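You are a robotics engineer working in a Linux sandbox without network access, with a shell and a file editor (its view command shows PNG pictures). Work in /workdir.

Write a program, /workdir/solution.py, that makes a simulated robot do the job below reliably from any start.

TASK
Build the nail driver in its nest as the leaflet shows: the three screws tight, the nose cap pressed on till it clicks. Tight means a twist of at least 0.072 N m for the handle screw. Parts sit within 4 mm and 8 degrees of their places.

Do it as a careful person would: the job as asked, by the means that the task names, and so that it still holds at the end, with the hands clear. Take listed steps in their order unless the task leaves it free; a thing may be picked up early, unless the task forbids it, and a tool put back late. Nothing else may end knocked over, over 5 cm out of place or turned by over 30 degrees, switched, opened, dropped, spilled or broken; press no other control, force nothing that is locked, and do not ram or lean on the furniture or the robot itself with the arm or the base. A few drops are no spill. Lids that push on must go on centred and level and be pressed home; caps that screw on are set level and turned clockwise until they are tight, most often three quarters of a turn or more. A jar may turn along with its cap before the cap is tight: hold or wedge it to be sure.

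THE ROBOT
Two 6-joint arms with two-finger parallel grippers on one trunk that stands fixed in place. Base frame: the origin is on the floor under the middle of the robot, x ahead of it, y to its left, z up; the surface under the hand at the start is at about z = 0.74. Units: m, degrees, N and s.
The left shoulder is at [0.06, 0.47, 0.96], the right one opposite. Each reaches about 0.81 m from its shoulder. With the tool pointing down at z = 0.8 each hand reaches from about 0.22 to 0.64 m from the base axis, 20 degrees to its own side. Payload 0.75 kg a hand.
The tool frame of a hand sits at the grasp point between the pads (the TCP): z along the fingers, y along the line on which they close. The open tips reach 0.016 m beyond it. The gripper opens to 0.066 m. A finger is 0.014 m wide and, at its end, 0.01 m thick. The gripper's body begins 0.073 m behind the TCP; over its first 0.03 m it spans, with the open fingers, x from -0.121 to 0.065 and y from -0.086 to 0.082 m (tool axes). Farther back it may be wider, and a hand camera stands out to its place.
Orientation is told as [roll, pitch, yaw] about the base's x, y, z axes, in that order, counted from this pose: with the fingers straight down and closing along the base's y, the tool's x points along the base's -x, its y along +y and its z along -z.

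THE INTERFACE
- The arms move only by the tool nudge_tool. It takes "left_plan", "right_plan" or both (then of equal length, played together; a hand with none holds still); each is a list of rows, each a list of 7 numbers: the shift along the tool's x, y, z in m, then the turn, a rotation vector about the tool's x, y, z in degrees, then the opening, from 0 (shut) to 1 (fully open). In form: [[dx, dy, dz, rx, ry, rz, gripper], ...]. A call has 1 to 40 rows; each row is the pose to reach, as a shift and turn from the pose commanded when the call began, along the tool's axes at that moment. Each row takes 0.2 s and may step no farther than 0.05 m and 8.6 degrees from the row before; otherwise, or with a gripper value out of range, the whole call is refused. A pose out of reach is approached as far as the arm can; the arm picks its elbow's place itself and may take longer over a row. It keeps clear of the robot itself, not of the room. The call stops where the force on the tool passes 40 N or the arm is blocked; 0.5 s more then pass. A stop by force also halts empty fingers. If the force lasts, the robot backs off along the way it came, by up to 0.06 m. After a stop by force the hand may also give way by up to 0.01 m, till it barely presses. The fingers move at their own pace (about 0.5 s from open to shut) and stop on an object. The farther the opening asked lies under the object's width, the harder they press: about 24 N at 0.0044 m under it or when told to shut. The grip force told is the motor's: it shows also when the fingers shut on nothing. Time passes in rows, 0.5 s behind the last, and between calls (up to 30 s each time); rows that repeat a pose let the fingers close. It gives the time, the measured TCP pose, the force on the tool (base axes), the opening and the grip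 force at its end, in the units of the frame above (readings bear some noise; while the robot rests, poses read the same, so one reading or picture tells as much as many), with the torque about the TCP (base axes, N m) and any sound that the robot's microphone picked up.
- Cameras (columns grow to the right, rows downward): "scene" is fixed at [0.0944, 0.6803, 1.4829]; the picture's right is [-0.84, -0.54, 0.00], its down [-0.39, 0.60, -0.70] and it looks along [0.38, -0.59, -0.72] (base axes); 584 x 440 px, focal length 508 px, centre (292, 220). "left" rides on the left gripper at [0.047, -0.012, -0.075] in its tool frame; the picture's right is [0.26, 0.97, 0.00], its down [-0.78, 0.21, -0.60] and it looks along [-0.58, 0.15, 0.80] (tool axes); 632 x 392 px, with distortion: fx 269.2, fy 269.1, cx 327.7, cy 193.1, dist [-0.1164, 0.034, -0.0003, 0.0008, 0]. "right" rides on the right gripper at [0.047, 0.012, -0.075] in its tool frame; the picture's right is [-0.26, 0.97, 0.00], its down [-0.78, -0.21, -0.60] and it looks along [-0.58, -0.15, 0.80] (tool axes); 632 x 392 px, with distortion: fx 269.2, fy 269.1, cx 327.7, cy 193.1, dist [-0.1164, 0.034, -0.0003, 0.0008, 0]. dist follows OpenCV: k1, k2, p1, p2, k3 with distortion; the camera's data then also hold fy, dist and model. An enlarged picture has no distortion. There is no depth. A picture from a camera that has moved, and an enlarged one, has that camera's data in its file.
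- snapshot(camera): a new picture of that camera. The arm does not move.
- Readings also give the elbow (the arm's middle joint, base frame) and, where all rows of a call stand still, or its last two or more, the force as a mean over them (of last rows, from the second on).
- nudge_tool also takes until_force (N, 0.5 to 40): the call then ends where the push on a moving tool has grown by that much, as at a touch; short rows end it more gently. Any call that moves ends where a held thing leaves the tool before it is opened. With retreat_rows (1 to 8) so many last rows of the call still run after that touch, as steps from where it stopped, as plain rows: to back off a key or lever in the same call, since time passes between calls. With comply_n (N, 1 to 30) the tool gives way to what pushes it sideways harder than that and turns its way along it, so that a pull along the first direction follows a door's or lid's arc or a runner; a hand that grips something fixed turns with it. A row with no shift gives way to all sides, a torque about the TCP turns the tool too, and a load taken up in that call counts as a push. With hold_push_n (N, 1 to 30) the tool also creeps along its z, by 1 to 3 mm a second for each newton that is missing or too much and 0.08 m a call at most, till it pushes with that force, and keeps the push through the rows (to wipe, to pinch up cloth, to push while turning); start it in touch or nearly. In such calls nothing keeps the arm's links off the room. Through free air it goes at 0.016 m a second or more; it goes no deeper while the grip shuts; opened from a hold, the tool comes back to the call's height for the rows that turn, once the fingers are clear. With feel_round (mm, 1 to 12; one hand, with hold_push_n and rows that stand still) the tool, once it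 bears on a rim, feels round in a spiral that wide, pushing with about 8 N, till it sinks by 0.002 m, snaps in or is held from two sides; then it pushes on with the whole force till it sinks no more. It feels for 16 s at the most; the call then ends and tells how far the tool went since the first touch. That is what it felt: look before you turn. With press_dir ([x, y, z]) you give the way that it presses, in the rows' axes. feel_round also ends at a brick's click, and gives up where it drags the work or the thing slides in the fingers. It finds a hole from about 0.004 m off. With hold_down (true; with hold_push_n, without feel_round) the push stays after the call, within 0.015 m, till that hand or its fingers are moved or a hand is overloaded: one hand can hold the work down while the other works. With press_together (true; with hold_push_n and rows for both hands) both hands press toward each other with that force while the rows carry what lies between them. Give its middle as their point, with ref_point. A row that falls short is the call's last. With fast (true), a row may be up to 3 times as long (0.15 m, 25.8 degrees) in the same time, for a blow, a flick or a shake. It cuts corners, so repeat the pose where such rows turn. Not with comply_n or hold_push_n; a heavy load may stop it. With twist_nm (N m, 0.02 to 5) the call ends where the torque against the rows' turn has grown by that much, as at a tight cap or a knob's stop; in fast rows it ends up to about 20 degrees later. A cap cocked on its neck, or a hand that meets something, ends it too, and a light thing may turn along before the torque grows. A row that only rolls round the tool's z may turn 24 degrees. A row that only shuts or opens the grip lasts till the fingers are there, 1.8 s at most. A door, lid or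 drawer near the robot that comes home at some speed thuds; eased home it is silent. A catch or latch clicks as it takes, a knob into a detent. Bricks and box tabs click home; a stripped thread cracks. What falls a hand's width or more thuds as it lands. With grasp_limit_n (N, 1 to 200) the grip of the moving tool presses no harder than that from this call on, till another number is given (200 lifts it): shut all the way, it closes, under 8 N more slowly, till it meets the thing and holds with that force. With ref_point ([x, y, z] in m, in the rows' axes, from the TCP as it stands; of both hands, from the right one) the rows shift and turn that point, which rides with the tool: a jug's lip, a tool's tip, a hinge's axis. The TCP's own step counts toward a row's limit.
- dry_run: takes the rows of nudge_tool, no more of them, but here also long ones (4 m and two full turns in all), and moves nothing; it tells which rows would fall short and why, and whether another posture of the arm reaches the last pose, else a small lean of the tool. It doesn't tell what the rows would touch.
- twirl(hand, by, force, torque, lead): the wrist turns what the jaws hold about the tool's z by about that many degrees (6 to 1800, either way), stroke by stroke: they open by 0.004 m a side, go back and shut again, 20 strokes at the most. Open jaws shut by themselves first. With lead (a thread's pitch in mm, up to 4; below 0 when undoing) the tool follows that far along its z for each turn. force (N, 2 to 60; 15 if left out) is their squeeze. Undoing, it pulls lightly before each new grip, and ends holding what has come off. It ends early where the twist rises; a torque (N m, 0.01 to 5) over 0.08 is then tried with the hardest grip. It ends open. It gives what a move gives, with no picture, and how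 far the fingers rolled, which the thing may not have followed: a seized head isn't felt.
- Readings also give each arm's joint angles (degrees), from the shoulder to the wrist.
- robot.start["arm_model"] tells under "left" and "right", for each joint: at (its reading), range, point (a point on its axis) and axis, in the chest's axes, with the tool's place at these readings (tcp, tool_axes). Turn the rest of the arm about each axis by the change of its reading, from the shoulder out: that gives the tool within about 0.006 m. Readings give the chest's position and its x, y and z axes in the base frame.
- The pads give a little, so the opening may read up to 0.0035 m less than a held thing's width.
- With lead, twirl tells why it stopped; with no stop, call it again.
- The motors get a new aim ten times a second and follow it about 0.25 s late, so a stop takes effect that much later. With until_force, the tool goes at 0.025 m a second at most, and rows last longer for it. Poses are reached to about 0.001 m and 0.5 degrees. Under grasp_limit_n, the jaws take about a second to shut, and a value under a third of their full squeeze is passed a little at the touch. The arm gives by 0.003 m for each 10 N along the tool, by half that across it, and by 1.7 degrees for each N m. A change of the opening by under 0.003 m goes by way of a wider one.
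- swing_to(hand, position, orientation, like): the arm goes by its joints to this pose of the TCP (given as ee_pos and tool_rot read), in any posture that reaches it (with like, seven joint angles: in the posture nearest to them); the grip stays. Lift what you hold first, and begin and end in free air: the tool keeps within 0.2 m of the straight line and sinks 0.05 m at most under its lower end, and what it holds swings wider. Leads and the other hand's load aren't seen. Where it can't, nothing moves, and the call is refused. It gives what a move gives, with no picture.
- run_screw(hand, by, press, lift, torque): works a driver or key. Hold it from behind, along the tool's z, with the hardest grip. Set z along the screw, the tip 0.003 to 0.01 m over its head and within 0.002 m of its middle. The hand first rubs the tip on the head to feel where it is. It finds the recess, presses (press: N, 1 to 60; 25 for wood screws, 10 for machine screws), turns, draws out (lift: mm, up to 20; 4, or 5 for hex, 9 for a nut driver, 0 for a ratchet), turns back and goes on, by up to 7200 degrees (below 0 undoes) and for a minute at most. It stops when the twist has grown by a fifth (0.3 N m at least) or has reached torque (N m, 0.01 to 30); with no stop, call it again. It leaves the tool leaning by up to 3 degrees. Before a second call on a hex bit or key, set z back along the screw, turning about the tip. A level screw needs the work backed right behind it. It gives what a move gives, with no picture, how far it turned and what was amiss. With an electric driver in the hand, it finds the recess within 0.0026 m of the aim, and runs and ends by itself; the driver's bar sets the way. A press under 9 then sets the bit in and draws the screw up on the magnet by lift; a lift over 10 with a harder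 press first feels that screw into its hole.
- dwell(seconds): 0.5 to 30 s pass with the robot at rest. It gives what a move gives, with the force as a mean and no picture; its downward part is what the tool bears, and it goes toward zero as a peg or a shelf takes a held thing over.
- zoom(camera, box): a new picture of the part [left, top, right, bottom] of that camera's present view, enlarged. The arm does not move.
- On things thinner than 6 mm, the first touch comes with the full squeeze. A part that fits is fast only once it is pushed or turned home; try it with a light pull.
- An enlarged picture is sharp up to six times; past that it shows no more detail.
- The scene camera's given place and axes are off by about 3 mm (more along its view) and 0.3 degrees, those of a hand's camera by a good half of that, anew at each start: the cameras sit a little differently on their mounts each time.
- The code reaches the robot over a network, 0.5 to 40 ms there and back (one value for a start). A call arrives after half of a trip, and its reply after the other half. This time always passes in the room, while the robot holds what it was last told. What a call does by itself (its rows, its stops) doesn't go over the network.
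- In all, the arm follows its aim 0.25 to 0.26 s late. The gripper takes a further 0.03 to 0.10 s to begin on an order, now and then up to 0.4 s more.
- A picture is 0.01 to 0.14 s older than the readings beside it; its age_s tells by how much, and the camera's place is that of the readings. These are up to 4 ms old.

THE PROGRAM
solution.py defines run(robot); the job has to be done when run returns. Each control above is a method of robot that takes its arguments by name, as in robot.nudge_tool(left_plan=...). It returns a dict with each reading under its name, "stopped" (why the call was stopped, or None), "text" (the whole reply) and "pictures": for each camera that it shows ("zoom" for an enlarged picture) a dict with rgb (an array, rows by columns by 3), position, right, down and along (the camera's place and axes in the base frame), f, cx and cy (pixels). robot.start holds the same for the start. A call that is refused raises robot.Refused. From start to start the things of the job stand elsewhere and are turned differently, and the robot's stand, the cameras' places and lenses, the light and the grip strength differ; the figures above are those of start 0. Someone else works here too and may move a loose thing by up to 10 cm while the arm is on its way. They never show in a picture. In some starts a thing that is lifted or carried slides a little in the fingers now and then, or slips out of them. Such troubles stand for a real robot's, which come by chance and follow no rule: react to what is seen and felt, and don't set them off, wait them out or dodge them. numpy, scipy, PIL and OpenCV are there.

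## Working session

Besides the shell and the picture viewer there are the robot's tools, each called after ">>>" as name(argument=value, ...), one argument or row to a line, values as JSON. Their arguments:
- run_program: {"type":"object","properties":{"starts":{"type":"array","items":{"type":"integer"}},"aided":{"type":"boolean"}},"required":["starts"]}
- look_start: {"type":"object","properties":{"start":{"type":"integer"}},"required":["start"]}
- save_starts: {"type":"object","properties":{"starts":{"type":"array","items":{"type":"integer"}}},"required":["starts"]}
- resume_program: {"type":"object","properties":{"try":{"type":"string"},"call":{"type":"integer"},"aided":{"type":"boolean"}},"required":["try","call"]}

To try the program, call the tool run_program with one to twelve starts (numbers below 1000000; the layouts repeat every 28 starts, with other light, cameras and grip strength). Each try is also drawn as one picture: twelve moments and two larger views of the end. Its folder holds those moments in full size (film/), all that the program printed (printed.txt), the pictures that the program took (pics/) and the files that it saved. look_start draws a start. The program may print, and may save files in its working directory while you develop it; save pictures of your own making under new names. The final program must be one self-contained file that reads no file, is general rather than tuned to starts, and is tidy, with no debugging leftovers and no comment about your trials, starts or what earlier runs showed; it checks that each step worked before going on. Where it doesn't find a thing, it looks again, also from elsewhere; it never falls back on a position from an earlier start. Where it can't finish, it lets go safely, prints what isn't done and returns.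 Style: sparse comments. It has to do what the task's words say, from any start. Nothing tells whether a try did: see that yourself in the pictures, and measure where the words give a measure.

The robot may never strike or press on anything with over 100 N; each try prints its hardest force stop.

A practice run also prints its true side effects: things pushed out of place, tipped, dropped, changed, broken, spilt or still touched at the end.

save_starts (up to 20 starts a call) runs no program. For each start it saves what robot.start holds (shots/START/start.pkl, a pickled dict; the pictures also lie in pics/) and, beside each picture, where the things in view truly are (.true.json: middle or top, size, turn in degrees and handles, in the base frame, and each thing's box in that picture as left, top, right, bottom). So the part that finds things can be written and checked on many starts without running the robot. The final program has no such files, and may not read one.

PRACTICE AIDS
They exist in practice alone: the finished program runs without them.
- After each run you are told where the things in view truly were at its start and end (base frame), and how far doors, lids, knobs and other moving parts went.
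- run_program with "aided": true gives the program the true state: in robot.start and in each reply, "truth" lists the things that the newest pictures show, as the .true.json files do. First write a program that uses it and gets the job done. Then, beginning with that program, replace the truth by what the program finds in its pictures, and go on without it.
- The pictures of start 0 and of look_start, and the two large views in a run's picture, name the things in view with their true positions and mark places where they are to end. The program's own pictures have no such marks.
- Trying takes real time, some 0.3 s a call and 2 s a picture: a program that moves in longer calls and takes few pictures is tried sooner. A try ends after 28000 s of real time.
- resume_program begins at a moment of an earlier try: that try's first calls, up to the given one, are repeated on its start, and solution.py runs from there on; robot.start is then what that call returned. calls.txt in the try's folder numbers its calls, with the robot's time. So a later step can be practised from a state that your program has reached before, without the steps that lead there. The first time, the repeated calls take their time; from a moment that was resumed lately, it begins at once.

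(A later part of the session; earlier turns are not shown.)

>>> run_program(
  starts=[118,120,124,126,129,130,132,134,135,136,137,139],
  aided=true,
)

```text
start 118: the program ran to its end; ended at 1116 s after 535 calls; force stops 1, the hardest at 40 N; side effects: none; picture: runs/036_start118/film.png
truly, at the start (base frame, m): pegged handle half middle [0.364, 0.198, 0.751], turned -61.0 degrees; collared nail tube middle [0.554, -0.145, 0.762], turned -2.0 degrees; brass ram middle [0.497, -0.101, 0.757], turned -3.0 degrees; ram spring middle [0.494, -0.175, 0.757], turned -3.0 degrees; nylon buffer middle [0.491, -0.23, 0.759], turned -3.0 degrees; release button middle [0.521, 0.16, 0.747], turned -99.0 degrees; button spring middle [0.489, -0.275, 0.752], turned -3.0 degrees; drilled handle half middle [0.553, 0.27, 0.749], turned -2.0 degrees; handle screw middle [0.425, -0.258, 0.754], turned 172.0 degrees; handle screw middle [0.328, 0.001, 0.76], turned -168.0 degrees; handle screw middle [0.339, 0.038, 0.76], turned 25.0 degrees; chrome nose cap middle [0.55, -0.269, 0.759], turned -2.0 degrees; electric cross screwdriver middle [0.423, -0.417, 0.899], turned -82.0 degrees; way bar (green end pushed in: it drives in; red: o middle [0.418, -0.417, 0.848], slid to 0.005 (shut -0.005, open 0.005); cross screwdriver middle [0.512, -0.405, 0.837], turned -82.0 degrees; screw stand middle [0.312, -0.285, 0.751], turned -90.0 degrees
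truly, at the end (base frame, m): pegged handle half middle [0.369, -0.01, 0.757], turned -90.0 degrees; collared nail tube middle [0.411, -0.132, 0.763], turned 33.0 degrees; brass ram middle [0.65, -0.032, 0.749], turned -168.0 degrees; ram spring middle [0.411, 0.011, 0.762], turned 0.0 degrees; nylon buffer middle [0.412, 0.04, 0.763], turned 0.0 degrees; release button middle [0.521, 0.16, 0.747], turned -99.0 degrees; button spring middle [0.489, -0.275, 0.752], turned -2.0 degrees; drilled handle half middle [0.553, 0.27, 0.749], turned -2.0 degrees; handle screw middle [0.362, -0.195, 0.754], turned 168.0 degrees; handle screw middle [0.37, 0.099, 0.754], turned 170.0 degrees; handle screw middle [0.319, 0.101, 0.754], turned 177.0 degrees; chrome nose cap middle [0.549, -0.269, 0.759], turned -2.0 degrees; electric cross screwdriver middle [0.423, -0.417, 0.899], turned -82.0 degrees; way bar (green end pushed in: it drives in; red: o middle [0.418, -0.417, 0.848], slid to 0.005 (shut -0.005, open 0.005); cross screwdriver middle [0.512, -0.405, 0.837], turned -82.0 degrees; rusty striker middle [0.392, 0.58, 0.792], turned -90.0 degrees
truly, parts that move: way bar (green end pushed in: it drives in; red: o slides from -5 (shut) to 5 (open) mm: 5 at the start, 5 to 5 on the way, 5 at the end; electric cross screwdriver shaft turns from 0 (shut) to 360 (open) degrees: -0 at the start, -0 to -0 on the way, -0 at the end
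UNDONE ['the ram is not in its place', 'the button spring is not in its place']

start 120: the program ran to its end; ended at 1896 s after 1230 calls; force stops 55, the hardest at 50 N; side effects: nd muzzle is still touched; picture: runs/036_start120/film.png
truly, at the start (base frame, m): pegged handle half middle [0.407, 0.386, 0.751], turned -132.0 degrees; collared nail tube middle [0.552, -0.038, 0.762], turned -9.0 degrees; brass ram middle [0.5, 0.011, 0.757], turned -9.0 degrees; ram spring middle [0.489, -0.062, 0.757], turned -9.0 degrees; nylon buffer middle [0.48, -0.116, 0.759], turned -9.0 degrees; release button middle [0.61, 0.126, 0.747], turned 68.0 degrees; button spring middle [0.473, -0.161, 0.752], turned -9.0 degrees; drilled handle half middle [0.353, 0.18, 0.749], turned -34.0 degrees; handle screw middle [0.399, -0.187, 0.754], turned 170.0 degrees; handle screw middle [0.356, -0.013, 0.76], turned -164.0 degrees; chrome nose cap middle [0.533, -0.161, 0.759], turned -9.0 degrees; electric cross screwdriver middle [0.441, -0.34, 0.899], turned -83.0 degrees; way bar (green end pushed in: it drives in; red: o middle [0.437, -0.341, 0.848], slid to 0.005 (shut -0.005, open 0.005); cross screwdriver middle [0.531, -0.33, 0.837], turned -83.0 degrees; screw stand middle [0.312, -0.235, 0.751], turned -90.0 degrees; electric cross screwdriver shaft middle [0.442, -0.34, 0.795], turned to -0.0 degrees (shut 0.0, open 360.0)
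truly, at the end (base frame, m): pegged handle half middle [0.434, 0.054, 0.768], turned -124.0 degrees; collared nail tube middle [0.403, -0.067, 0.779], turned 152.0 degrees; nylon buffer middle [0.497, 0.07, 0.765], turned -75.0 degrees; release button middle [0.456, 0.079, 0.771], turned -124.0 degrees; button spring middle [0.466, 0.096, 0.769], turned -40.0 degrees; drilled handle half middle [0.436, 0.054, 0.783], turned -124.0 degrees; handle screw middle [0.415, -0.001, 0.785], turned 25.0 degrees; handle screw middle [0.421, 0.124, 0.781], turned 127.0 degrees; chrome nose cap middle [0.372, -0.156, 0.856], turned -15.0 degrees; electric cross screwdriver middle [0.389, -0.207, 0.761], turned 151.0 degrees; way bar (green end pushed in: it drives in; red: o middle [0.365, -0.251, 0.766], slid to -0.005 (shut -0.005, open 0.005); screw stand middle [0.308, -0.234, 0.751], turned -94.0 degrees; electric cross screwdriver shaft middle [0.339, -0.298, 0.761], turned to -10005.5 degrees (shut 0.0, open 360.0); works board middle [0.516, -0.073, 0.749], turned -102.0 degrees; screwdriver block middle [0.486, -0.343, 0.775], turned -77.0 degrees; cross screwdriver middle [0.528, -0.332, 0.837], turned -77.0 degrees
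truly, parts that move: way bar (green end pushed in: it drives in; red: o slides from -5 (shut) to 5 (open) mm: 5 at the start, -5 to 5 on the way, -5 at the end; electric cross screwdriver shaft turns from 0 (shut) to 360 (open) degrees: -0 at the start, -10007.6 to 0.1 on the way, -10007.6 at the end; electric cross screwdriver shaft turns from 0 (shut) to 360 (open) degrees: 0.1 at the start, 0.1 to 0.1 on the way, 0.1 at the end; electric cross screwdriver shaft turns from 0 (shut) to 360 (open) degrees: 0.1 at the start, 0.1 to 0.1 on the way, 0.1 at the end; electric cross screwdriver shaft turns from 0 (shut) to 360 (open) degrees: 0.1 at the start, 0.1 to 0.1 on the way, 0.1 at the end; electric cross screwdriver shaft turns from 0 (shut) to 360 (open) degrees: 0.1 at the start, 0.1 to 0.1 on the way, 0.1 at the end; electric cross screwdriver shaft turns from 0 (shut) to 360 (open) degrees: 0.1 at the start, 0.1 to 0.1 on the way, 0.1 at the end; electric cross screwdriver shaft turns from 0 (shut) to 360 (open) degrees: -14.3 at the start, -16.4 to -14.3 on the way, -16.4 at the end
UNDONE ['the cap is not in its place']

start 124: the program ran to its end; ended at 1193 s after 840 calls; force stops 0; side effects: none; picture: runs/036_start124/film.png
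truly, at the start (base frame, m): pegged handle half middle [0.383, 0.215, 0.751], turned 6.0 degrees; collared nail tube middle [0.548, -0.056, 0.762], turned 1.0 degrees; brass ram middle [0.489, -0.016, 0.757], turned 1.0 degrees; ram spring middle [0.49, -0.091, 0.757], turned 1.0 degrees; nylon buffer middle [0.491, -0.146, 0.759], turned 1.0 degrees; release button middle [0.349, 0.352, 0.747], turned -27.0 degrees; button spring middle [0.492, -0.191, 0.752], turned 1.0 degrees; drilled handle half middle [0.593, 0.247, 0.749], turned -5.0 degrees; handle screw middle [0.314, -0.117, 0.754], turned -119.0 degrees; handle screw middle [0.373, -0.16, 0.754], turned 79.0 degrees; handle screw middle [0.426, -0.205, 0.754], turned 27.0 degrees; chrome nose cap middle [0.551, -0.181, 0.759], turned 1.0 degrees; electric cross screwdriver middle [0.392, -0.326, 0.899], turned -99.0 degrees; way bar (green end pushed in: it drives in; red: o middle [0.388, -0.325, 0.848], slid to 0.005 (shut -0.005, open 0.005); cross screwdriver middle [0.481, -0.34, 0.837], turned -99.0 degrees; electric cross screwdriver shaft middle [0.393, -0.326, 0.795], turned to -0.0 degrees (shut 0.0, open 360.0)
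truly, at the end (base frame, m): pegged handle half middle [0.369, 0.04, 0.757], turned -89.0 degrees; collared nail tube middle [0.411, -0.077, 0.763], turned -179.0 degrees; brass ram middle [0.488, -0.017, 0.757], turned 1.0 degrees; ram spring middle [0.489, -0.092, 0.757], turned 1.0 degrees; nylon buffer middle [0.49, -0.147, 0.759], turned 1.0 degrees; release button middle [0.349, 0.352, 0.747], turned -27.0 degrees; button spring middle [0.491, -0.192, 0.752], turned 1.0 degrees; drilled handle half middle [0.369, 0.039, 0.771], turned -89.0 degrees; handle screw middle [0.317, 0.089, 0.773], turned -159.0 degrees; handle screw middle [0.384, -0.017, 0.769], turned -108.0 degrees; handle screw middle [0.405, 0.106, 0.769], turned -22.0 degrees; chrome nose cap middle [0.551, -0.182, 0.759], turned 1.0 degrees; electric cross screwdriver middle [0.391, -0.328, 0.899], turned -99.0 degrees; way bar (green end pushed in: it drives in; red: o middle [0.387, -0.327, 0.848], slid to 0.005 (shut -0.005, open 0.005); cross screwdriver middle [0.482, -0.341, 0.837], turned -99.0 degrees; rusty striker middle [0.392, 0.63, 0.792], turned -90.0 degrees
truly, parts that move: way bar (green end pushed in: it drives in; red: o slides from -5 (shut) to 5 (open) mm: 5 at the start, 5 to 5 on the way, 5 at the end; electric cross screwdriver shaft turns from 0 (shut) to 360 (open) degrees: -0 at the start, -0 to -0 on the way, -0 at the end; electric cross screwdriver shaft turns from 0 (shut) to 360 (open) degrees: -0 at the start, -0 to -0 on the way, -0 at the end; electric cross screwdriver shaft turns from 0 (shut) to 360 (open) degrees: -0 at the start, -0 to -0 on the way, -0 at the end; electric cross screwdriver shaft turns from 0 (shut) to 360 (open) degrees: -0 at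 the start, -0 to -0 on the way, -0 at the end; electric cross screwdriver shaft turns from 0 (shut) to 360 (open) degrees: -0 at the start, -0 to -0 on the way, -0 at the end; electric cross screwdriver shaft turns from 0 (shut) to 360 (open) degrees: -0 at the start, -0 to -0 on the way, -0 at the end; electric cross screwdriver shaft turns from 0 (shut) to 360 (open) degrees: -0 at the start, -0 to -0 on the way, -0 at the end
UNDONE ['the cap is not in its place', 'a screw is not tight']

start 126: the program ran to its end; ended at 1948 s after 1203 calls; force stops 32, the hardest at 50 N; side effects: none; picture: runs/036_start126/film.png
truly, at the start (base frame, m): pegged handle half middle [0.355, 0.141, 0.751], turned -96.0 degrees; collared nail tube middle [0.567, -0.172, 0.762], turned 6.0 degrees; brass ram middle [0.504, -0.138, 0.757], turned 6.0 degrees; ram spring middle [0.512, -0.212, 0.757], turned 6.0 degrees; nylon buffer middle [0.518, -0.266, 0.759], turned 6.0 degrees; release button middle [0.437, 0.265, 0.747], turned 95.0 degrees; button spring middle [0.522, -0.311, 0.752], turned 6.0 degrees; drilled handle half middle [0.541, 0.108, 0.749], turned -68.0 degrees; handle screw middle [0.278, -0.227, 0.754], turned 130.0 degrees; handle screw middle [0.38, -0.254, 0.754], turned -77.0 degrees; handle screw middle [0.385, -0.011, 0.76], turned 4.0 degrees; chrome nose cap middle [0.581, -0.296, 0.759], turned 6.0 degrees; electric cross screwdriver middle [0.472, -0.447, 0.899], turned -83.0 degrees; way bar (green end pushed in: it drives in; red: o middle [0.468, -0.447, 0.848], slid to 0.005 (shut -0.005, open 0.005); cross screwdriver middle [0.561, -0.436, 0.837], turned -83.0 degrees; electric cross screwdriver shaft middle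 [0.473, -0.447, 0.795], turned to -0.0 degrees (shut 0.0, open 360.0)
truly, at the end (base frame, m): pegged handle half middle [0.369, -0.06, 0.757], turned -90.0 degrees; collared nail tube middle [0.412, -0.178, 0.763], turned -1.0 degrees; brass ram middle [0.492, -0.119, 0.757], turned -15.0 degrees; ram spring middle [0.473, -0.191, 0.757], turned -16.0 degrees; nylon buffer middle [0.453, -0.218, 0.755], turned 173.0 degrees; release button middle [0.437, 0.265, 0.747], turned 95.0 degrees; button spring middle [0.445, -0.29, 0.752], turned 165.0 degrees; drilled handle half middle [0.369, -0.06, 0.771], turned -90.0 degrees; handle screw middle [0.383, -0.117, 0.769], turned -111.0 degrees; handle screw middle [0.406, 0.006, 0.769], turned 172.0 degrees; chrome nose cap middle [0.508, -0.292, 0.759], turned -15.0 degrees; rusty striker middle [0.392, 0.53, 0.792], turned -90.0 degrees; cross screwdriver middle [0.565, -0.437, 0.837], turned -131.0 degrees; striker stand middle [0.392, 0.53, 0.76], turned -90.0 degrees; pillar spacer middle [0.322, -0.63, 0.755], turned -90.0 degrees; yellow die spring middle [0.392, -0.624, 0.758], turned -90.0 degrees
truly, parts that move: way bar (green end pushed in: it drives in; red: o slides from -5 (shut) to 5 (open) mm: 5 at the start, 5 to 5 on the way, 5 at the end; electric cross screwdriver shaft turns from 0 (shut) to 360 (open) degrees: -0 at the start, -0 to -0 on the way, -0 at the end; electric cross screwdriver shaft turns from 0 (shut) to 360 (open) degrees: -0 at the start, -0 to -0 on the way, -0 at the end; electric cross screwdriver shaft turns from 0 (shut) to 360 (open) degrees: -0 at the start, -0 to -0 on the way, -0 at the end; electric cross screwdriver shaft turns from 0 (shut) to 360 (open) degrees: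 -0 at the start, -0 to -0 on the way, -0 at the end; electric cross screwdriver shaft turns from 0 (shut) to 360 (open) degrees: -0 at the start, -0 to -0 on the way, -0 at the end; electric cross screwdriver shaft turns from 0 (shut) to 360 (open) degrees: -0 at the start, -0 to -0 on the way, -0 at the end; electric cross screwdriver shaft turns from 0 (shut) to 360 (open) degrees: -0 at the start, -0 to -0 on the way, -0 at the end
UNDONE ['the cap is not in its place']

start 129: the program ran to its end; ended at 1862 s after 893 calls; force stops 0; side effects: none; picture: runs/036_start129/film.png
truly, at the start (base frame, m): pegged handle half middle [0.398, 0.355, 0.751], turned -172.0 degrees; collared nail tube middle [0.607, -0.111, 0.762], turned 8.0 degrees; brass ram middle [0.543, -0.078, 0.757], turned 8.0 degrees; ram spring middle [0.554, -0.152, 0.757], turned 8.0 degrees; nylon buffer middle [0.561, -0.206, 0.759], turned 8.0 degrees; release button middle [0.423, 0.193, 0.747], turned 12.0 degrees; button spring middle [0.568, -0.251, 0.752], turned 8.0 degrees; drilled handle half middle [0.523, 0.175, 0.749], turned 84.0 degrees; handle screw middle [0.486, -0.234, 0.754], turned -40.0 degrees; handle screw middle [0.465, 0.041, 0.76], turned 100.0 degrees; handle screw middle [0.491, -0.162, 0.754], turned 66.0 degrees; chrome nose cap middle [0.626, -0.234, 0.759], turned 8.0 degrees; screw stand middle [0.362, -0.285, 0.751], turned -90.0 degrees; electric cross screwdriver middle [0.514, -0.361, 0.899], turned -94.0 degrees
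truly, at the end (base frame, m): pegged handle half middle [0.42, -0.01, 0.757], turned -90.0 degrees; collared nail tube middle [0.462, -0.128, 0.763], turned -179.0 degrees; brass ram middle [0.462, -0.031, 0.763], turned 180.0 degrees; ram spring middle [0.462, 0.014, 0.762], turned 0.0 degrees; nylon buffer middle [0.462, 0.039, 0.762], turned 0.0 degrees; release button middle [0.409, -0.013, 0.753], turned 46.0 degrees; drilled handle half middle [0.523, 0.175, 0.749], turned 84.0 degrees; handle screw middle [0.41, -0.181, 0.754], turned 48.0 degrees; handle screw middle [0.406, 0.103, 0.754], turned -37.0 degrees; handle screw middle [0.378, -0.05, 0.76], turned -47.0 degrees; chrome nose cap middle [0.626, -0.232, 0.759], turned 8.0 degrees; electric cross screwdriver middle [0.514, -0.361, 0.899], turned -94.0 degrees; rusty striker middle [0.442, 0.58, 0.792], turned -90.0 degrees; pillar spacer middle [0.372, -0.58, 0.755], turned -90.0 degrees; yellow die spring middle [0.442, -0.574, 0.758], turned -90.0 degrees; striker stand middle [0.442, 0.58, 0.76], turned -90.0 degrees
truly, parts that move: way bar (green end pushed in: it drives in; red: o slides from -5 (shut) to 5 (open) mm: 5 at the start, 5 to 5 on the way, 5 at the end; electric cross screwdriver shaft turns from 0 (shut) to 360 (open) degrees: -0 at the start, -0 to -0 on the way, -0 at the end
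UNDONE ['the button is not in its place', 'the drilled half is not in its place']

start 130: the program ran to its end; ended at 1610 s after 1053 calls; force stops 0; side effects: nd block was pushed out of place; picture: runs/036_start130/film.png
truly, at the start (base frame, m): pegged handle half middle [0.361, 0.17, 0.751], turned -18.0 degrees; collared nail tube middle [0.578, -0.138, 0.762], turned -3.0 degrees; brass ram middle [0.521, -0.094, 0.757], turned -3.0 degrees; ram spring middle [0.517, -0.168, 0.757], turned -3.0 degrees; nylon buffer middle [0.514, -0.223, 0.759], turned -3.0 degrees; release button middle [0.498, 0.211, 0.747], turned -160.0 degrees; button spring middle [0.512, -0.268, 0.752], turned -3.0 degrees; drilled handle half middle [0.56, 0.075, 0.749], turned 92.0 degrees; handle screw middle [0.279, -0.168, 0.754], turned 176.0 degrees; handle screw middle [0.366, -0.104, 0.76], turned -149.0 degrees; handle screw middle [0.368, -0.228, 0.754], turned -147.0 degrees; chrome nose cap middle [0.572, -0.263, 0.759], turned -3.0 degrees; electric cross screwdriver middle [0.437, -0.394, 0.899], turned -73.0 degrees; way bar (green end pushed in: it drives in; red: o middle [0.433, -0.395, 0.848], slid to 0.005 (shut -0.005, open 0.005); cross screwdriver middle [0.523, -0.367, 0.837], turned -73.0 degrees; screw stand middle [0.312, -0.285, 0.751], turned -90.0 degrees
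truly, at the end (base frame, m): pegged handle half middle [0.369, -0.011, 0.757], turned -90.0 degrees; collared nail tube middle [0.412, -0.128, 0.763], turned -178.0 degrees; release button middle [0.371, 0.022, 0.763], turned -90.0 degrees; drilled handle half middle [0.369, -0.011, 0.771], turned -90.0 degrees; handle screw middle [0.406, 0.055, 0.769], turned -34.0 degrees; handle screw middle [0.318, 0.039, 0.769], turned -161.0 degrees; handle screw middle [0.384, -0.068, 0.769], turned 37.0 degrees; chrome nose cap middle [0.582, -0.197, 0.759], turned 173.0 degrees; rusty striker middle [0.392, 0.58, 0.792], turned -90.0 degrees; pillar spacer middle [0.322, -0.58, 0.755], turned -90.0 degrees; yellow die spring middle [0.392, -0.574, 0.758], turned -90.0 degrees; striker stand middle [0.392, 0.58, 0.76], turned -90.0 degrees; pillar spacer middle [0.322, -0.645, 0.755], turned -90.0 degrees; yellow die spring middle [0.392, -0.639, 0.758], turned -90.0 degrees; cross screwdriver middle [0.572, -0.321, 0.837], turned 48.0 degrees; flanged bush middle [0.462, -0.58, 0.752], turned -90.0 degrees
truly, parts that move: way bar (green end pushed in: it drives in; red: o slides from -5 (shut) to 5 (open) mm: 5 at the start, 5 to 5 on the way, 5 at the end; electric cross screwdriver shaft turns from 0 (shut) to 360 (open) degrees: -0 at the start, -0 to -0 on the way, 0 at the end; electric cross screwdriver shaft turns from 0 (shut) to 360 (open) degrees: 0 at the start, 0 to 0 on the way, 0 at the end; electric cross screwdriver shaft turns from 0 (shut) to 360 (open) degrees: 0 at the start, 0 to 0 on the way, 0 at the end; electric cross screwdriver shaft turns from 0 (shut) to 360 (open) degrees: 0 at the start, 0 to 0 on the way, 0 at the end; electric cross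 screwdriver shaft turns from 0 (shut) to 360 (open) degrees: 0 at the start, 0 to 0 on the way, 0 at the end; electric cross screwdriver shaft turns from 0 (shut) to 360 (open) degrees: 0 at the start, 0 to 0 on the way, 0 at the end; electric cross screwdriver shaft turns from 0 (shut) to 360 (open) degrees: 0 at the start, 0 to 0 on the way, 0 at the end
UNDONE ['the cap is not in its place']

start 132: the program ran to its end; ended at 2115 s after 1392 calls; force stops 13, the hardest at 40 N; side effects: none; picture: runs/036_start132/film.png
truly, at the start (base frame, m): pegged handle half middle [0.335, 0.214, 0.751], turned 58.0 degrees; collared nail tube middle [0.571, -0.238, 0.762], turned 0.0 degrees; brass ram middle [0.512, -0.197, 0.757], turned 0.0 degrees; ram spring middle [0.512, -0.271, 0.757], turned 0.0 degrees; nylon buffer middle [0.512, -0.326, 0.759], turned 0.0 degrees; release button middle [0.578, -0.092, 0.747], turned 23.0 degrees; button spring middle [0.512, -0.371, 0.752], turned 0.0 degrees; drilled handle half middle [0.542, 0.11, 0.749], turned -94.0 degrees; handle screw middle [0.472, -0.087, 0.754], turned 136.0 degrees; handle screw middle [0.392, -0.099, 0.76], turned -72.0 degrees; handle screw middle [0.35, 0.009, 0.754], turned -52.0 degrees; chrome nose cap middle [0.572, -0.362, 0.759], turned 0.0 degrees; electric cross screwdriver middle [0.512, -0.487, 0.899], turned -73.0 degrees; cross screwdriver middle [0.598, -0.46, 0.837], turned -73.0 degrees; screw stand middle [0.312, -0.385, 0.751], turned -90.0 degrees; electric cross screwdriver shaft middle [0.513, -0.486, 0.795], turned to -0.0 degrees (shut 0.0, open 360.0)
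truly, at the end (base frame, m): pegged handle half middle [0.369, -0.11, 0.757], turned -90.0 degrees; collared nail tube middle [0.412, -0.227, 0.763], turned -1.0 degrees; brass ram middle [0.412, -0.133, 0.763], turned 0.0 degrees; ram spring middle [0.411, -0.088, 0.762], turned 0.0 degrees; nylon buffer middle [0.412, -0.06, 0.762], turned 0.0 degrees; release button middle [0.371, -0.076, 0.763], turned -90.0 degrees; drilled handle half middle [0.369, -0.11, 0.772], turned -90.0 degrees; handle screw middle [0.405, -0.044, 0.774], turned -15.0 degrees; handle screw middle [0.329, -0.152, 0.749], turned -14.0 degrees; handle screw middle [0.335, 0.01, 0.743], turned -84.0 degrees; chrome nose cap middle [0.573, -0.362, 0.759], turned 179.0 degrees; electric cross screwdriver middle [0.512, -0.487, 0.899], turned -73.0 degrees; rusty striker middle [0.392, 0.48, 0.792], turned -90.0 degrees; way bar (green end pushed in: it drives in; red: o middle [0.507, -0.488, 0.848], slid to 0.005 (shut -0.005, open 0.005); striker stand middle [0.392, 0.48, 0.76], turned -90.0 degrees; screw stand middle [0.312, -0.385, 0.751], turned -90.0 degrees
truly, parts that move: electric cross screwdriver shaft turns from 0 (shut) to 360 (open) degrees: -0 at the start, -0 to -0 on the way, -0 at the end; way bar (green end pushed in: it drives in; red: o slides from -5 (shut) to 5 (open) mm: 5 at the start, 5 to 5 on the way, 5 at the end
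UNDONE ['the screw is not in its place', 'the screw is not in its place']

start 134: the program ran to its end; ended at 1402 s after 877 calls; force stops 9, the hardest at 40 N; side effects: none; picture: runs/036_start134/film.png
truly, at the start (base frame, m): pegged handle half middle [0.374, 0.23, 0.751], turned -102.0 degrees; collared nail tube middle [0.548, -0.041, 0.762], turned -1.0 degrees; brass ram middle [0.49, 0.001, 0.757], turned -1.0 degrees; ram spring middle [0.488, -0.073, 0.757], turned -2.0 degrees; nylon buffer middle [0.487, -0.128, 0.759], turned -2.0 degrees; release button middle [0.314, -0.118, 0.747], turned -104.0 degrees; button spring middle [0.486, -0.173, 0.752], turned -1.0 degrees; drilled handle half middle [0.606, 0.298, 0.749], turned -158.0 degrees; handle screw middle [0.263, -0.084, 0.754], turned -80.0 degrees; handle screw middle [0.264, -0.173, 0.754], turned 42.0 degrees; handle screw middle [0.36, 0.007, 0.76], turned 141.0 degrees; chrome nose cap middle [0.546, -0.166, 0.759], turned -1.0 degrees; electric cross screwdriver middle [0.399, -0.309, 0.899], turned -113.0 degrees; way bar (green end pushed in: it drives in; red: o middle [0.395, -0.308, 0.848], slid to 0.005 (shut -0.005, open 0.005); cross screwdriver middle [0.482, -0.344, 0.837], turned -113.0 degrees; electric cross screwdriver shaft middle [0.4, -0.31, 0.795], turned to -0.0 degrees (shut 0.0, open 360.0)
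truly, at the end (base frame, m): pegged handle half middle [0.37, 0.04, 0.757], turned -90.0 degrees; collared nail tube middle [0.413, -0.077, 0.763], turned -179.0 degrees; brass ram middle [0.49, 0.003, 0.757], turned -2.0 degrees; ram spring middle [0.487, -0.071, 0.757], turned -2.0 degrees; nylon buffer middle [0.485, -0.126, 0.759], turned -180.0 degrees; release button middle [0.314, -0.118, 0.747], turned -104.0 degrees; button spring middle [0.483, -0.17, 0.753], turned -2.0 degrees; drilled handle half middle [0.37, 0.04, 0.771], turned -90.0 degrees; handle screw middle [0.318, 0.09, 0.769], turned 112.0 degrees; chrome nose cap middle [0.407, -0.161, 0.751], turned -11.0 degrees; cross screwdriver middle [0.486, -0.345, 0.837], turned -113.0 degrees; pillar spacer middle [0.322, -0.53, 0.755], turned -90.0 degrees; rusty striker middle [0.392, 0.63, 0.792], turned -90.0 degrees; yellow die spring middle [0.392, -0.524, 0.758], turned -90.0 degrees; pillar spacer middle [0.322, -0.595, 0.755], turned -90.0 degrees; yellow die spring middle [0.392, -0.589, 0.758], turned -90.0 degrees
truly, parts that move: way bar (green end pushed in: it drives in; red: o slides from -5 (shut) to 5 (open) mm: 5 at the start, 5 to 5 on the way, 5 at the end; electric cross screwdriver shaft turns from 0 (shut) to 360 (open) degrees: -0 at the start, -0 to -0 on the way, -0 at the end; electric cross screwdriver shaft turns from 0 (shut) to 360 (open) degrees: -0 at the start, -0 to -0 on the way, -0 at the end; electric cross screwdriver shaft turns from 0 (shut) to 360 (open) degrees: -0 at the start, -0 to -0 on the way, -0 at the end; electric cross screwdriver shaft turns from 0 (shut) to 360 (open) degrees: -0 at the start, -0 to -0 on the way, -0 at the end; electric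 cross screwdriver shaft turns from 0 (shut) to 360 (open) degrees: -0 at the start, -0 to -0 on the way, -0 at the end; electric cross screwdriver shaft turns from 0 (shut) to 360 (open) degrees: -0 at the start, -0 to -0 on the way, -0 at the end; electric cross screwdriver shaft turns from 0 (shut) to 360 (open) degrees: -0 at the start, -0 to -0 on the way, -0 at the end
UNDONE []

start 135: the program ran to its end; ended at 818 s after 420 calls; force stops 4, the hardest at 40 N; side effects: none; picture: runs/036_start135/film.png
truly, at the start (base frame, m): pegged handle half middle [0.353, 0.233, 0.751], turned -105.0 degrees; collared nail tube middle [0.56, -0.114, 0.762], turned -3.0 degrees; brass ram middle [0.504, -0.07, 0.757], turned -3.0 degrees; ram spring middle [0.5, -0.144, 0.757], turned -3.0 degrees; nylon buffer middle [0.497, -0.199, 0.759], turned -3.0 degrees; release button middle [0.472, 0.307, 0.747], turned 95.0 degrees; button spring middle [0.494, -0.244, 0.752], turned -3.0 degrees; drilled handle half middle [0.534, 0.165, 0.749], turned -104.0 degrees; handle screw middle [0.417, -0.18, 0.754], turned 148.0 degrees; handle screw middle [0.325, -0.076, 0.76], turned 36.0 degrees; handle screw middle [0.3, -0.408, 0.754], turned -115.0 degrees; chrome nose cap middle [0.554, -0.238, 0.759], turned -3.0 degrees; electric cross screwdriver middle [0.43, -0.365, 0.899], turned -100.0 degrees; way bar (green end pushed in: it drives in; red: o middle [0.426, -0.364, 0.848], slid to 0.005 (shut -0.005, open 0.005); cross screwdriver middle [0.519, -0.381, 0.837], turned -100.0 degrees; electric cross screwdriver shaft middle [0.431, -0.365, 0.795], turned to -0.0 degrees (shut 0.0, open 360.0)
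truly, at the end (base frame, m): pegged handle half middle [0.37, -0.01, 0.757], turned -90.0 degrees; collared nail tube middle [0.413, -0.128, 0.763], turned -179.0 degrees; brass ram middle [0.413, -0.042, 0.763], turned -179.0 degrees; ram spring middle [0.413, 0.005, 0.762], turned -52.0 degrees; nylon buffer middle [0.412, 0.039, 0.763], turned 0.0 degrees; release button middle [0.472, 0.307, 0.747], turned 95.0 degrees; button spring middle [0.492, -0.244, 0.753], turned -3.0 degrees; drilled handle half middle [0.534, 0.165, 0.749], turned -104.0 degrees; handle screw middle [0.344, -0.02, 0.76], turned -101.0 degrees; handle screw middle [0.325, -0.076, 0.76], turned 36.0 degrees; handle screw middle [0.3, -0.408, 0.754], turned -115.0 degrees; chrome nose cap middle [0.554, -0.239, 0.759], turned 174.0 degrees; electric cross screwdriver middle [0.43, -0.365, 0.899], turned -100.0 degrees; way bar (green end pushed in: it drives in; red: o middle [0.426, -0.364, 0.848], slid to 0.005 (shut -0.005, open 0.005); cross screwdriver middle [0.519, -0.381, 0.837], turned -100.0 degrees; rusty striker middle [0.392, 0.58, 0.792], turned -90.0 degrees
truly, parts that move: way bar (green end pushed in: it drives in; red: o slides from -5 (shut) to 5 (open) mm: 5 at the start, 5 to 5 on the way, 5 at the end; electric cross screwdriver shaft turns from 0 (shut) to 360 (open) degrees: -0 at the start, -0 to -0 on the way, -0 at the end
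UNDONE ['the ram spring is not in its place', 'the button spring is not in its place']

start 136: the program ran to its end; ended at 1292 s after 727 calls; force stops 3, the hardest at 42 N; side effects: nd block was pushed out of place; picture: runs/036_start136/film.png
truly, at the start (base frame, m): pegged handle half middle [0.303, 0.184, 0.751], turned -135.0 degrees; collared nail tube middle [0.519, -0.159, 0.762], turned 5.0 degrees; brass ram middle [0.457, -0.123, 0.757], turned 5.0 degrees; ram spring middle [0.464, -0.197, 0.757], turned 5.0 degrees; nylon buffer middle [0.468, -0.252, 0.759], turned 5.0 degrees; release button middle [0.428, 0.05, 0.747], turned -87.0 degrees; button spring middle [0.472, -0.297, 0.752], turned 5.0 degrees; drilled handle half middle [0.599, 0.269, 0.749], turned 120.0 degrees; handle screw middle [0.488, 0.01, 0.754], turned -74.0 degrees; handle screw middle [0.362, -0.056, 0.76], turned -157.0 degrees; handle screw middle [0.257, -0.401, 0.754], turned 141.0 degrees; chrome nose cap middle [0.531, -0.283, 0.759], turned 5.0 degrees; electric cross screwdriver middle [0.387, -0.406, 0.899], turned -77.0 degrees; cross screwdriver middle [0.475, -0.385, 0.837], turned -77.0 degrees; way bar (green end pushed in: it drives in; red: o middle [0.383, -0.407, 0.848], slid to 0.005 (shut -0.005, open 0.005); electric cross screwdriver shaft middle [0.388, -0.406, 0.795], turned to -0.0 degrees (shut 0.0, open 360.0)
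truly, at the end (base frame, m): pegged handle half middle [0.32, -0.011, 0.757], turned -90.0 degrees; collared nail tube middle [0.362, -0.128, 0.763], turned -2.0 degrees; brass ram middle [0.458, -0.123, 0.757], turned 5.0 degrees; ram spring middle [0.464, -0.197, 0.757], turned 5.0 degrees; nylon buffer middle [0.468, -0.251, 0.759], turned 5.0 degrees; release button middle [0.428, 0.05, 0.747], turned -87.0 degrees; button spring middle [0.472, -0.297, 0.752], turned 5.0 degrees; drilled handle half middle [0.32, -0.01, 0.771], turned -90.0 degrees; handle screw middle [0.357, 0.055, 0.769], turned 131.0 degrees; handle screw middle [0.269, 0.04, 0.769], turned 66.0 degrees; yellow die spring middle [0.342, -0.574, 0.758], turned -90.0 degrees; striker stand middle [0.342, 0.58, 0.76], turned -90.0 degrees; pillar spacer middle [0.272, -0.58, 0.755], turned -90.0 degrees; yellow die spring middle [0.342, -0.639, 0.758], turned -90.0 degrees; pillar spacer middle [0.272, -0.645, 0.755], turned -90.0 degrees; flanged bush middle [0.412, -0.58, 0.752], turned -90.0 degrees
truly, parts that move: way bar (green end pushed in: it drives in; red: o slides from -5 (shut) to 5 (open) mm: 5 at the start, 5 to 5 on the way, 5 at the end; electric cross screwdriver shaft turns from 0 (shut) to 360 (open) degrees: -0 at the start, -13075.5 to -0 on the way, -13075.4 at the end; electric cross screwdriver shaft turns from 0 (shut) to 360 (open) degrees: -0 at the start, -0 to -0 on the way, -0 at the end; electric cross screwdriver shaft turns from 0 (shut) to 360 (open) degrees: -0 at the start, -0 to -0 on the way, -0 at the end; electric cross screwdriver shaft turns from 0 (shut) to 360 (open) degrees: -0 at the start, -0 to -0 on the way, -0 at the end; electric cross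 screwdriver shaft turns from 0 (shut) to 360 (open) degrees: -0 at the start, -0 to -0 on the way, -0 at the end; electric cross screwdriver shaft turns from 0 (shut) to 360 (open) degrees: -0 at the start, -0 to -0 on the way, -0 at the end; electric cross screwdriver shaft turns from 0 (shut) to 360 (open) degrees: -0 at the start, -0 to -0 on the way, -0 at the end
UNDONE ['the cap is not in its place']

start 137: the program ran to its end; ended at 1768 s after 936 calls; force stops 2, the hardest at 40 N; side effects: nd block was pushed out of place; picture: runs/036_start137/film.png
truly, at the start (base frame, m): pegged handle half middle [0.335, 0.318, 0.751], turned 162.0 degrees; collared nail tube middle [0.561, -0.138, 0.762], turned -1.0 degrees; brass ram middle [0.503, -0.096, 0.757], turned -2.0 degrees; ram spring middle [0.501, -0.17, 0.757], turned -2.0 degrees; nylon buffer middle [0.499, -0.225, 0.759], turned -2.0 degrees; release button middle [0.358, -0.169, 0.747], turned 145.0 degrees; button spring middle [0.498, -0.27, 0.752], turned -2.0 degrees; drilled handle half middle [0.658, 0.24, 0.749], turned 102.0 degrees; handle screw middle [0.334, 0.015, 0.76], turned -170.0 degrees; handle screw middle [0.587, -0.324, 0.754], turned -26.0 degrees; chrome nose cap middle [0.558, -0.263, 0.759], turned -2.0 degrees; electric cross screwdriver middle [0.425, -0.384, 0.899], turned -75.0 degrees; way bar (green end pushed in: it drives in; red: o middle [0.421, -0.385, 0.848], slid to 0.005 (shut -0.005, open 0.005); cross screwdriver middle [0.512, -0.361, 0.837], turned -75.0 degrees; screw stand middle [0.312, -0.285, 0.751], turned -90.0 degrees; electric cross screwdriver shaft middle [0.426, -0.384, 0.795], turned to -0.0 degrees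 (shut 0.0, open 360.0)
truly, at the end (base frame, m): pegged handle half middle [0.369, -0.01, 0.757], turned -90.0 degrees; collared nail tube middle [0.411, -0.127, 0.763], turned -178.0 degrees; ram spring middle [0.412, 0.013, 0.762], turned 179.0 degrees; nylon buffer middle [0.412, 0.039, 0.762], turned 0.0 degrees; release button middle [0.371, 0.023, 0.763], turned -93.0 degrees; button spring middle [0.346, -0.017, 0.751], turned -4.0 degrees; drilled handle half middle [0.369, -0.01, 0.771], turned -90.0 degrees; handle screw middle [0.406, 0.056, 0.769], turned -60.0 degrees; handle screw middle [0.383, -0.067, 0.769], turned 83.0 degrees; chrome nose cap middle [0.555, -0.2, 0.759], turned -1.0 degrees; rusty striker middle [0.392, 0.58, 0.792], turned -90.0 degrees; pillar spacer middle [0.322, -0.58, 0.755], turned -90.0 degrees; yellow die spring middle [0.392, -0.574, 0.758], turned -90.0 degrees; striker stand middle [0.392, 0.58, 0.76], turned -90.0 degrees; pillar spacer middle [0.322, -0.645, 0.755], turned -90.0 degrees; yellow die spring middle [0.392, -0.639, 0.758], turned -90.0 degrees
truly, parts that move: way bar (green end pushed in: it drives in; red: o slides from -5 (shut) to 5 (open) mm: 5 at the start, 5 to 5 on the way, 5 at the end; electric cross screwdriver shaft turns from 0 (shut) to 360 (open) degrees: -0 at the start, -0 to -0 on the way, -0 at the end; electric cross screwdriver shaft turns from 0 (shut) to 360 (open) degrees: -0 at the start, -0 to -0 on the way, -0 at the end; electric cross screwdriver shaft turns from 0 (shut) to 360 (open) degrees: -0 at the start, -0 to -0 on the way, -0 at the end; electric cross screwdriver shaft turns from 0 (shut) to 360 (open) degrees: -0 at the start, -0 to -0 on the way, -0 at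 the end; electric cross screwdriver shaft turns from 0 (shut) to 360 (open) degrees: -0 at the start, -0 to -0 on the way, -0 at the end; electric cross screwdriver shaft turns from 0 (shut) to 360 (open) degrees: -0 at the start, -0 to -0 on the way, -0 at the end; electric cross screwdriver shaft turns from 0 (shut) to 360 (open) degrees: -0 at the start, -0 to -0 on the way, -0 at the end
UNDONE ['the cap is not in its place']

start 139: the program ran to its end; ended at 1628 s after 1279 calls; force stops 44, the hardest at 40 N; side effects: nd lower is still touched; picture: runs/036_start139/film.png
truly, at the start (base frame, m): pegged handle half middle [0.358, 0.111, 0.751], turned -147.0 degrees; collared nail tube middle [0.611, -0.252, 0.762], turned -8.0 degrees; brass ram middle [0.559, -0.203, 0.757], turned -8.0 degrees; ram spring middle [0.548, -0.277, 0.757], turned -8.0 degrees; nylon buffer middle [0.54, -0.331, 0.759], turned -8.0 degrees; release button middle [0.43, -0.373, 0.747], turned -139.0 degrees; button spring middle [0.534, -0.376, 0.752], turned -8.0 degrees; drilled handle half middle [0.576, 0.002, 0.749], turned 178.0 degrees; handle screw middle [0.649, -0.102, 0.754], turned -127.0 degrees; handle screw middle [0.373, -0.286, 0.754], turned -98.0 degrees; handle screw middle [0.298, -0.097, 0.754], turned -17.0 degrees; chrome nose cap middle [0.594, -0.375, 0.759], turned -8.0 degrees; screw stand middle [0.362, -0.385, 0.751], turned -90.0 degrees; electric cross screwdriver middle [0.527, -0.469, 0.899], turned -92.0 degrees; way bar (green end pushed in: it drives in; red: o middle [0.522, -0.469, 0.848], slid to 0.005 (shut -0.005, open 0.005); electric cross screwdriver shaft middle [0.528, -0.469, 0.795], turned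 to -0.0 degrees (shut 0.0, open 360.0)
truly, at the end (base frame, m): pegged handle half middle [0.279, -0.526, 1.093], turned 2.0 degrees; collared nail tube middle [0.383, -0.479, 1.042], turned 117.0 degrees; brass ram middle [0.3, -0.482, 1.087], turned 108.0 degrees; ram spring middle [0.268, -0.483, 1.103], turned 151.0 degrees; nylon buffer middle [0.235, -0.485, 1.119], turned 159.0 degrees; release button middle [0.43, -0.373, 0.747], turned -139.0 degrees; button spring middle [0.533, -0.376, 0.752], turned -8.0 degrees; drilled handle half middle [0.576, 0.002, 0.749], turned 178.0 degrees; handle screw middle [0.649, -0.102, 0.754], turned -127.0 degrees; handle screw middle [0.373, -0.286, 0.754], turned -98.0 degrees; chrome nose cap middle [0.593, -0.375, 0.759], turned -8.0 degrees; electric cross screwdriver middle [0.527, -0.47, 0.899], turned -92.0 degrees; way bar (green end pushed in: it drives in; red: o middle [0.522, -0.47, 0.848], slid to 0.005 (shut -0.005, open 0.005); rusty striker middle [0.442, 0.48, 0.792], turned -90.0 degrees; screw stand middle [0.362, -0.385, 0.751], turned -90.0 degrees; striker stand middle [0.442, 0.48, 0.76], turned -90.0 degrees
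truly, parts that move: way bar (green end pushed in: it drives in; red: o slides from -5 (shut) to 5 (open) mm: 5 at the start, 5 to 5 on the way, 5 at the end; electric cross screwdriver shaft turns from 0 (shut) to 360 (open) degrees: -0 at the start, -0 to -0 on the way, -0 at the end
UNDONE ['the ram is not in its place', 'the button spring is not in its place']
```

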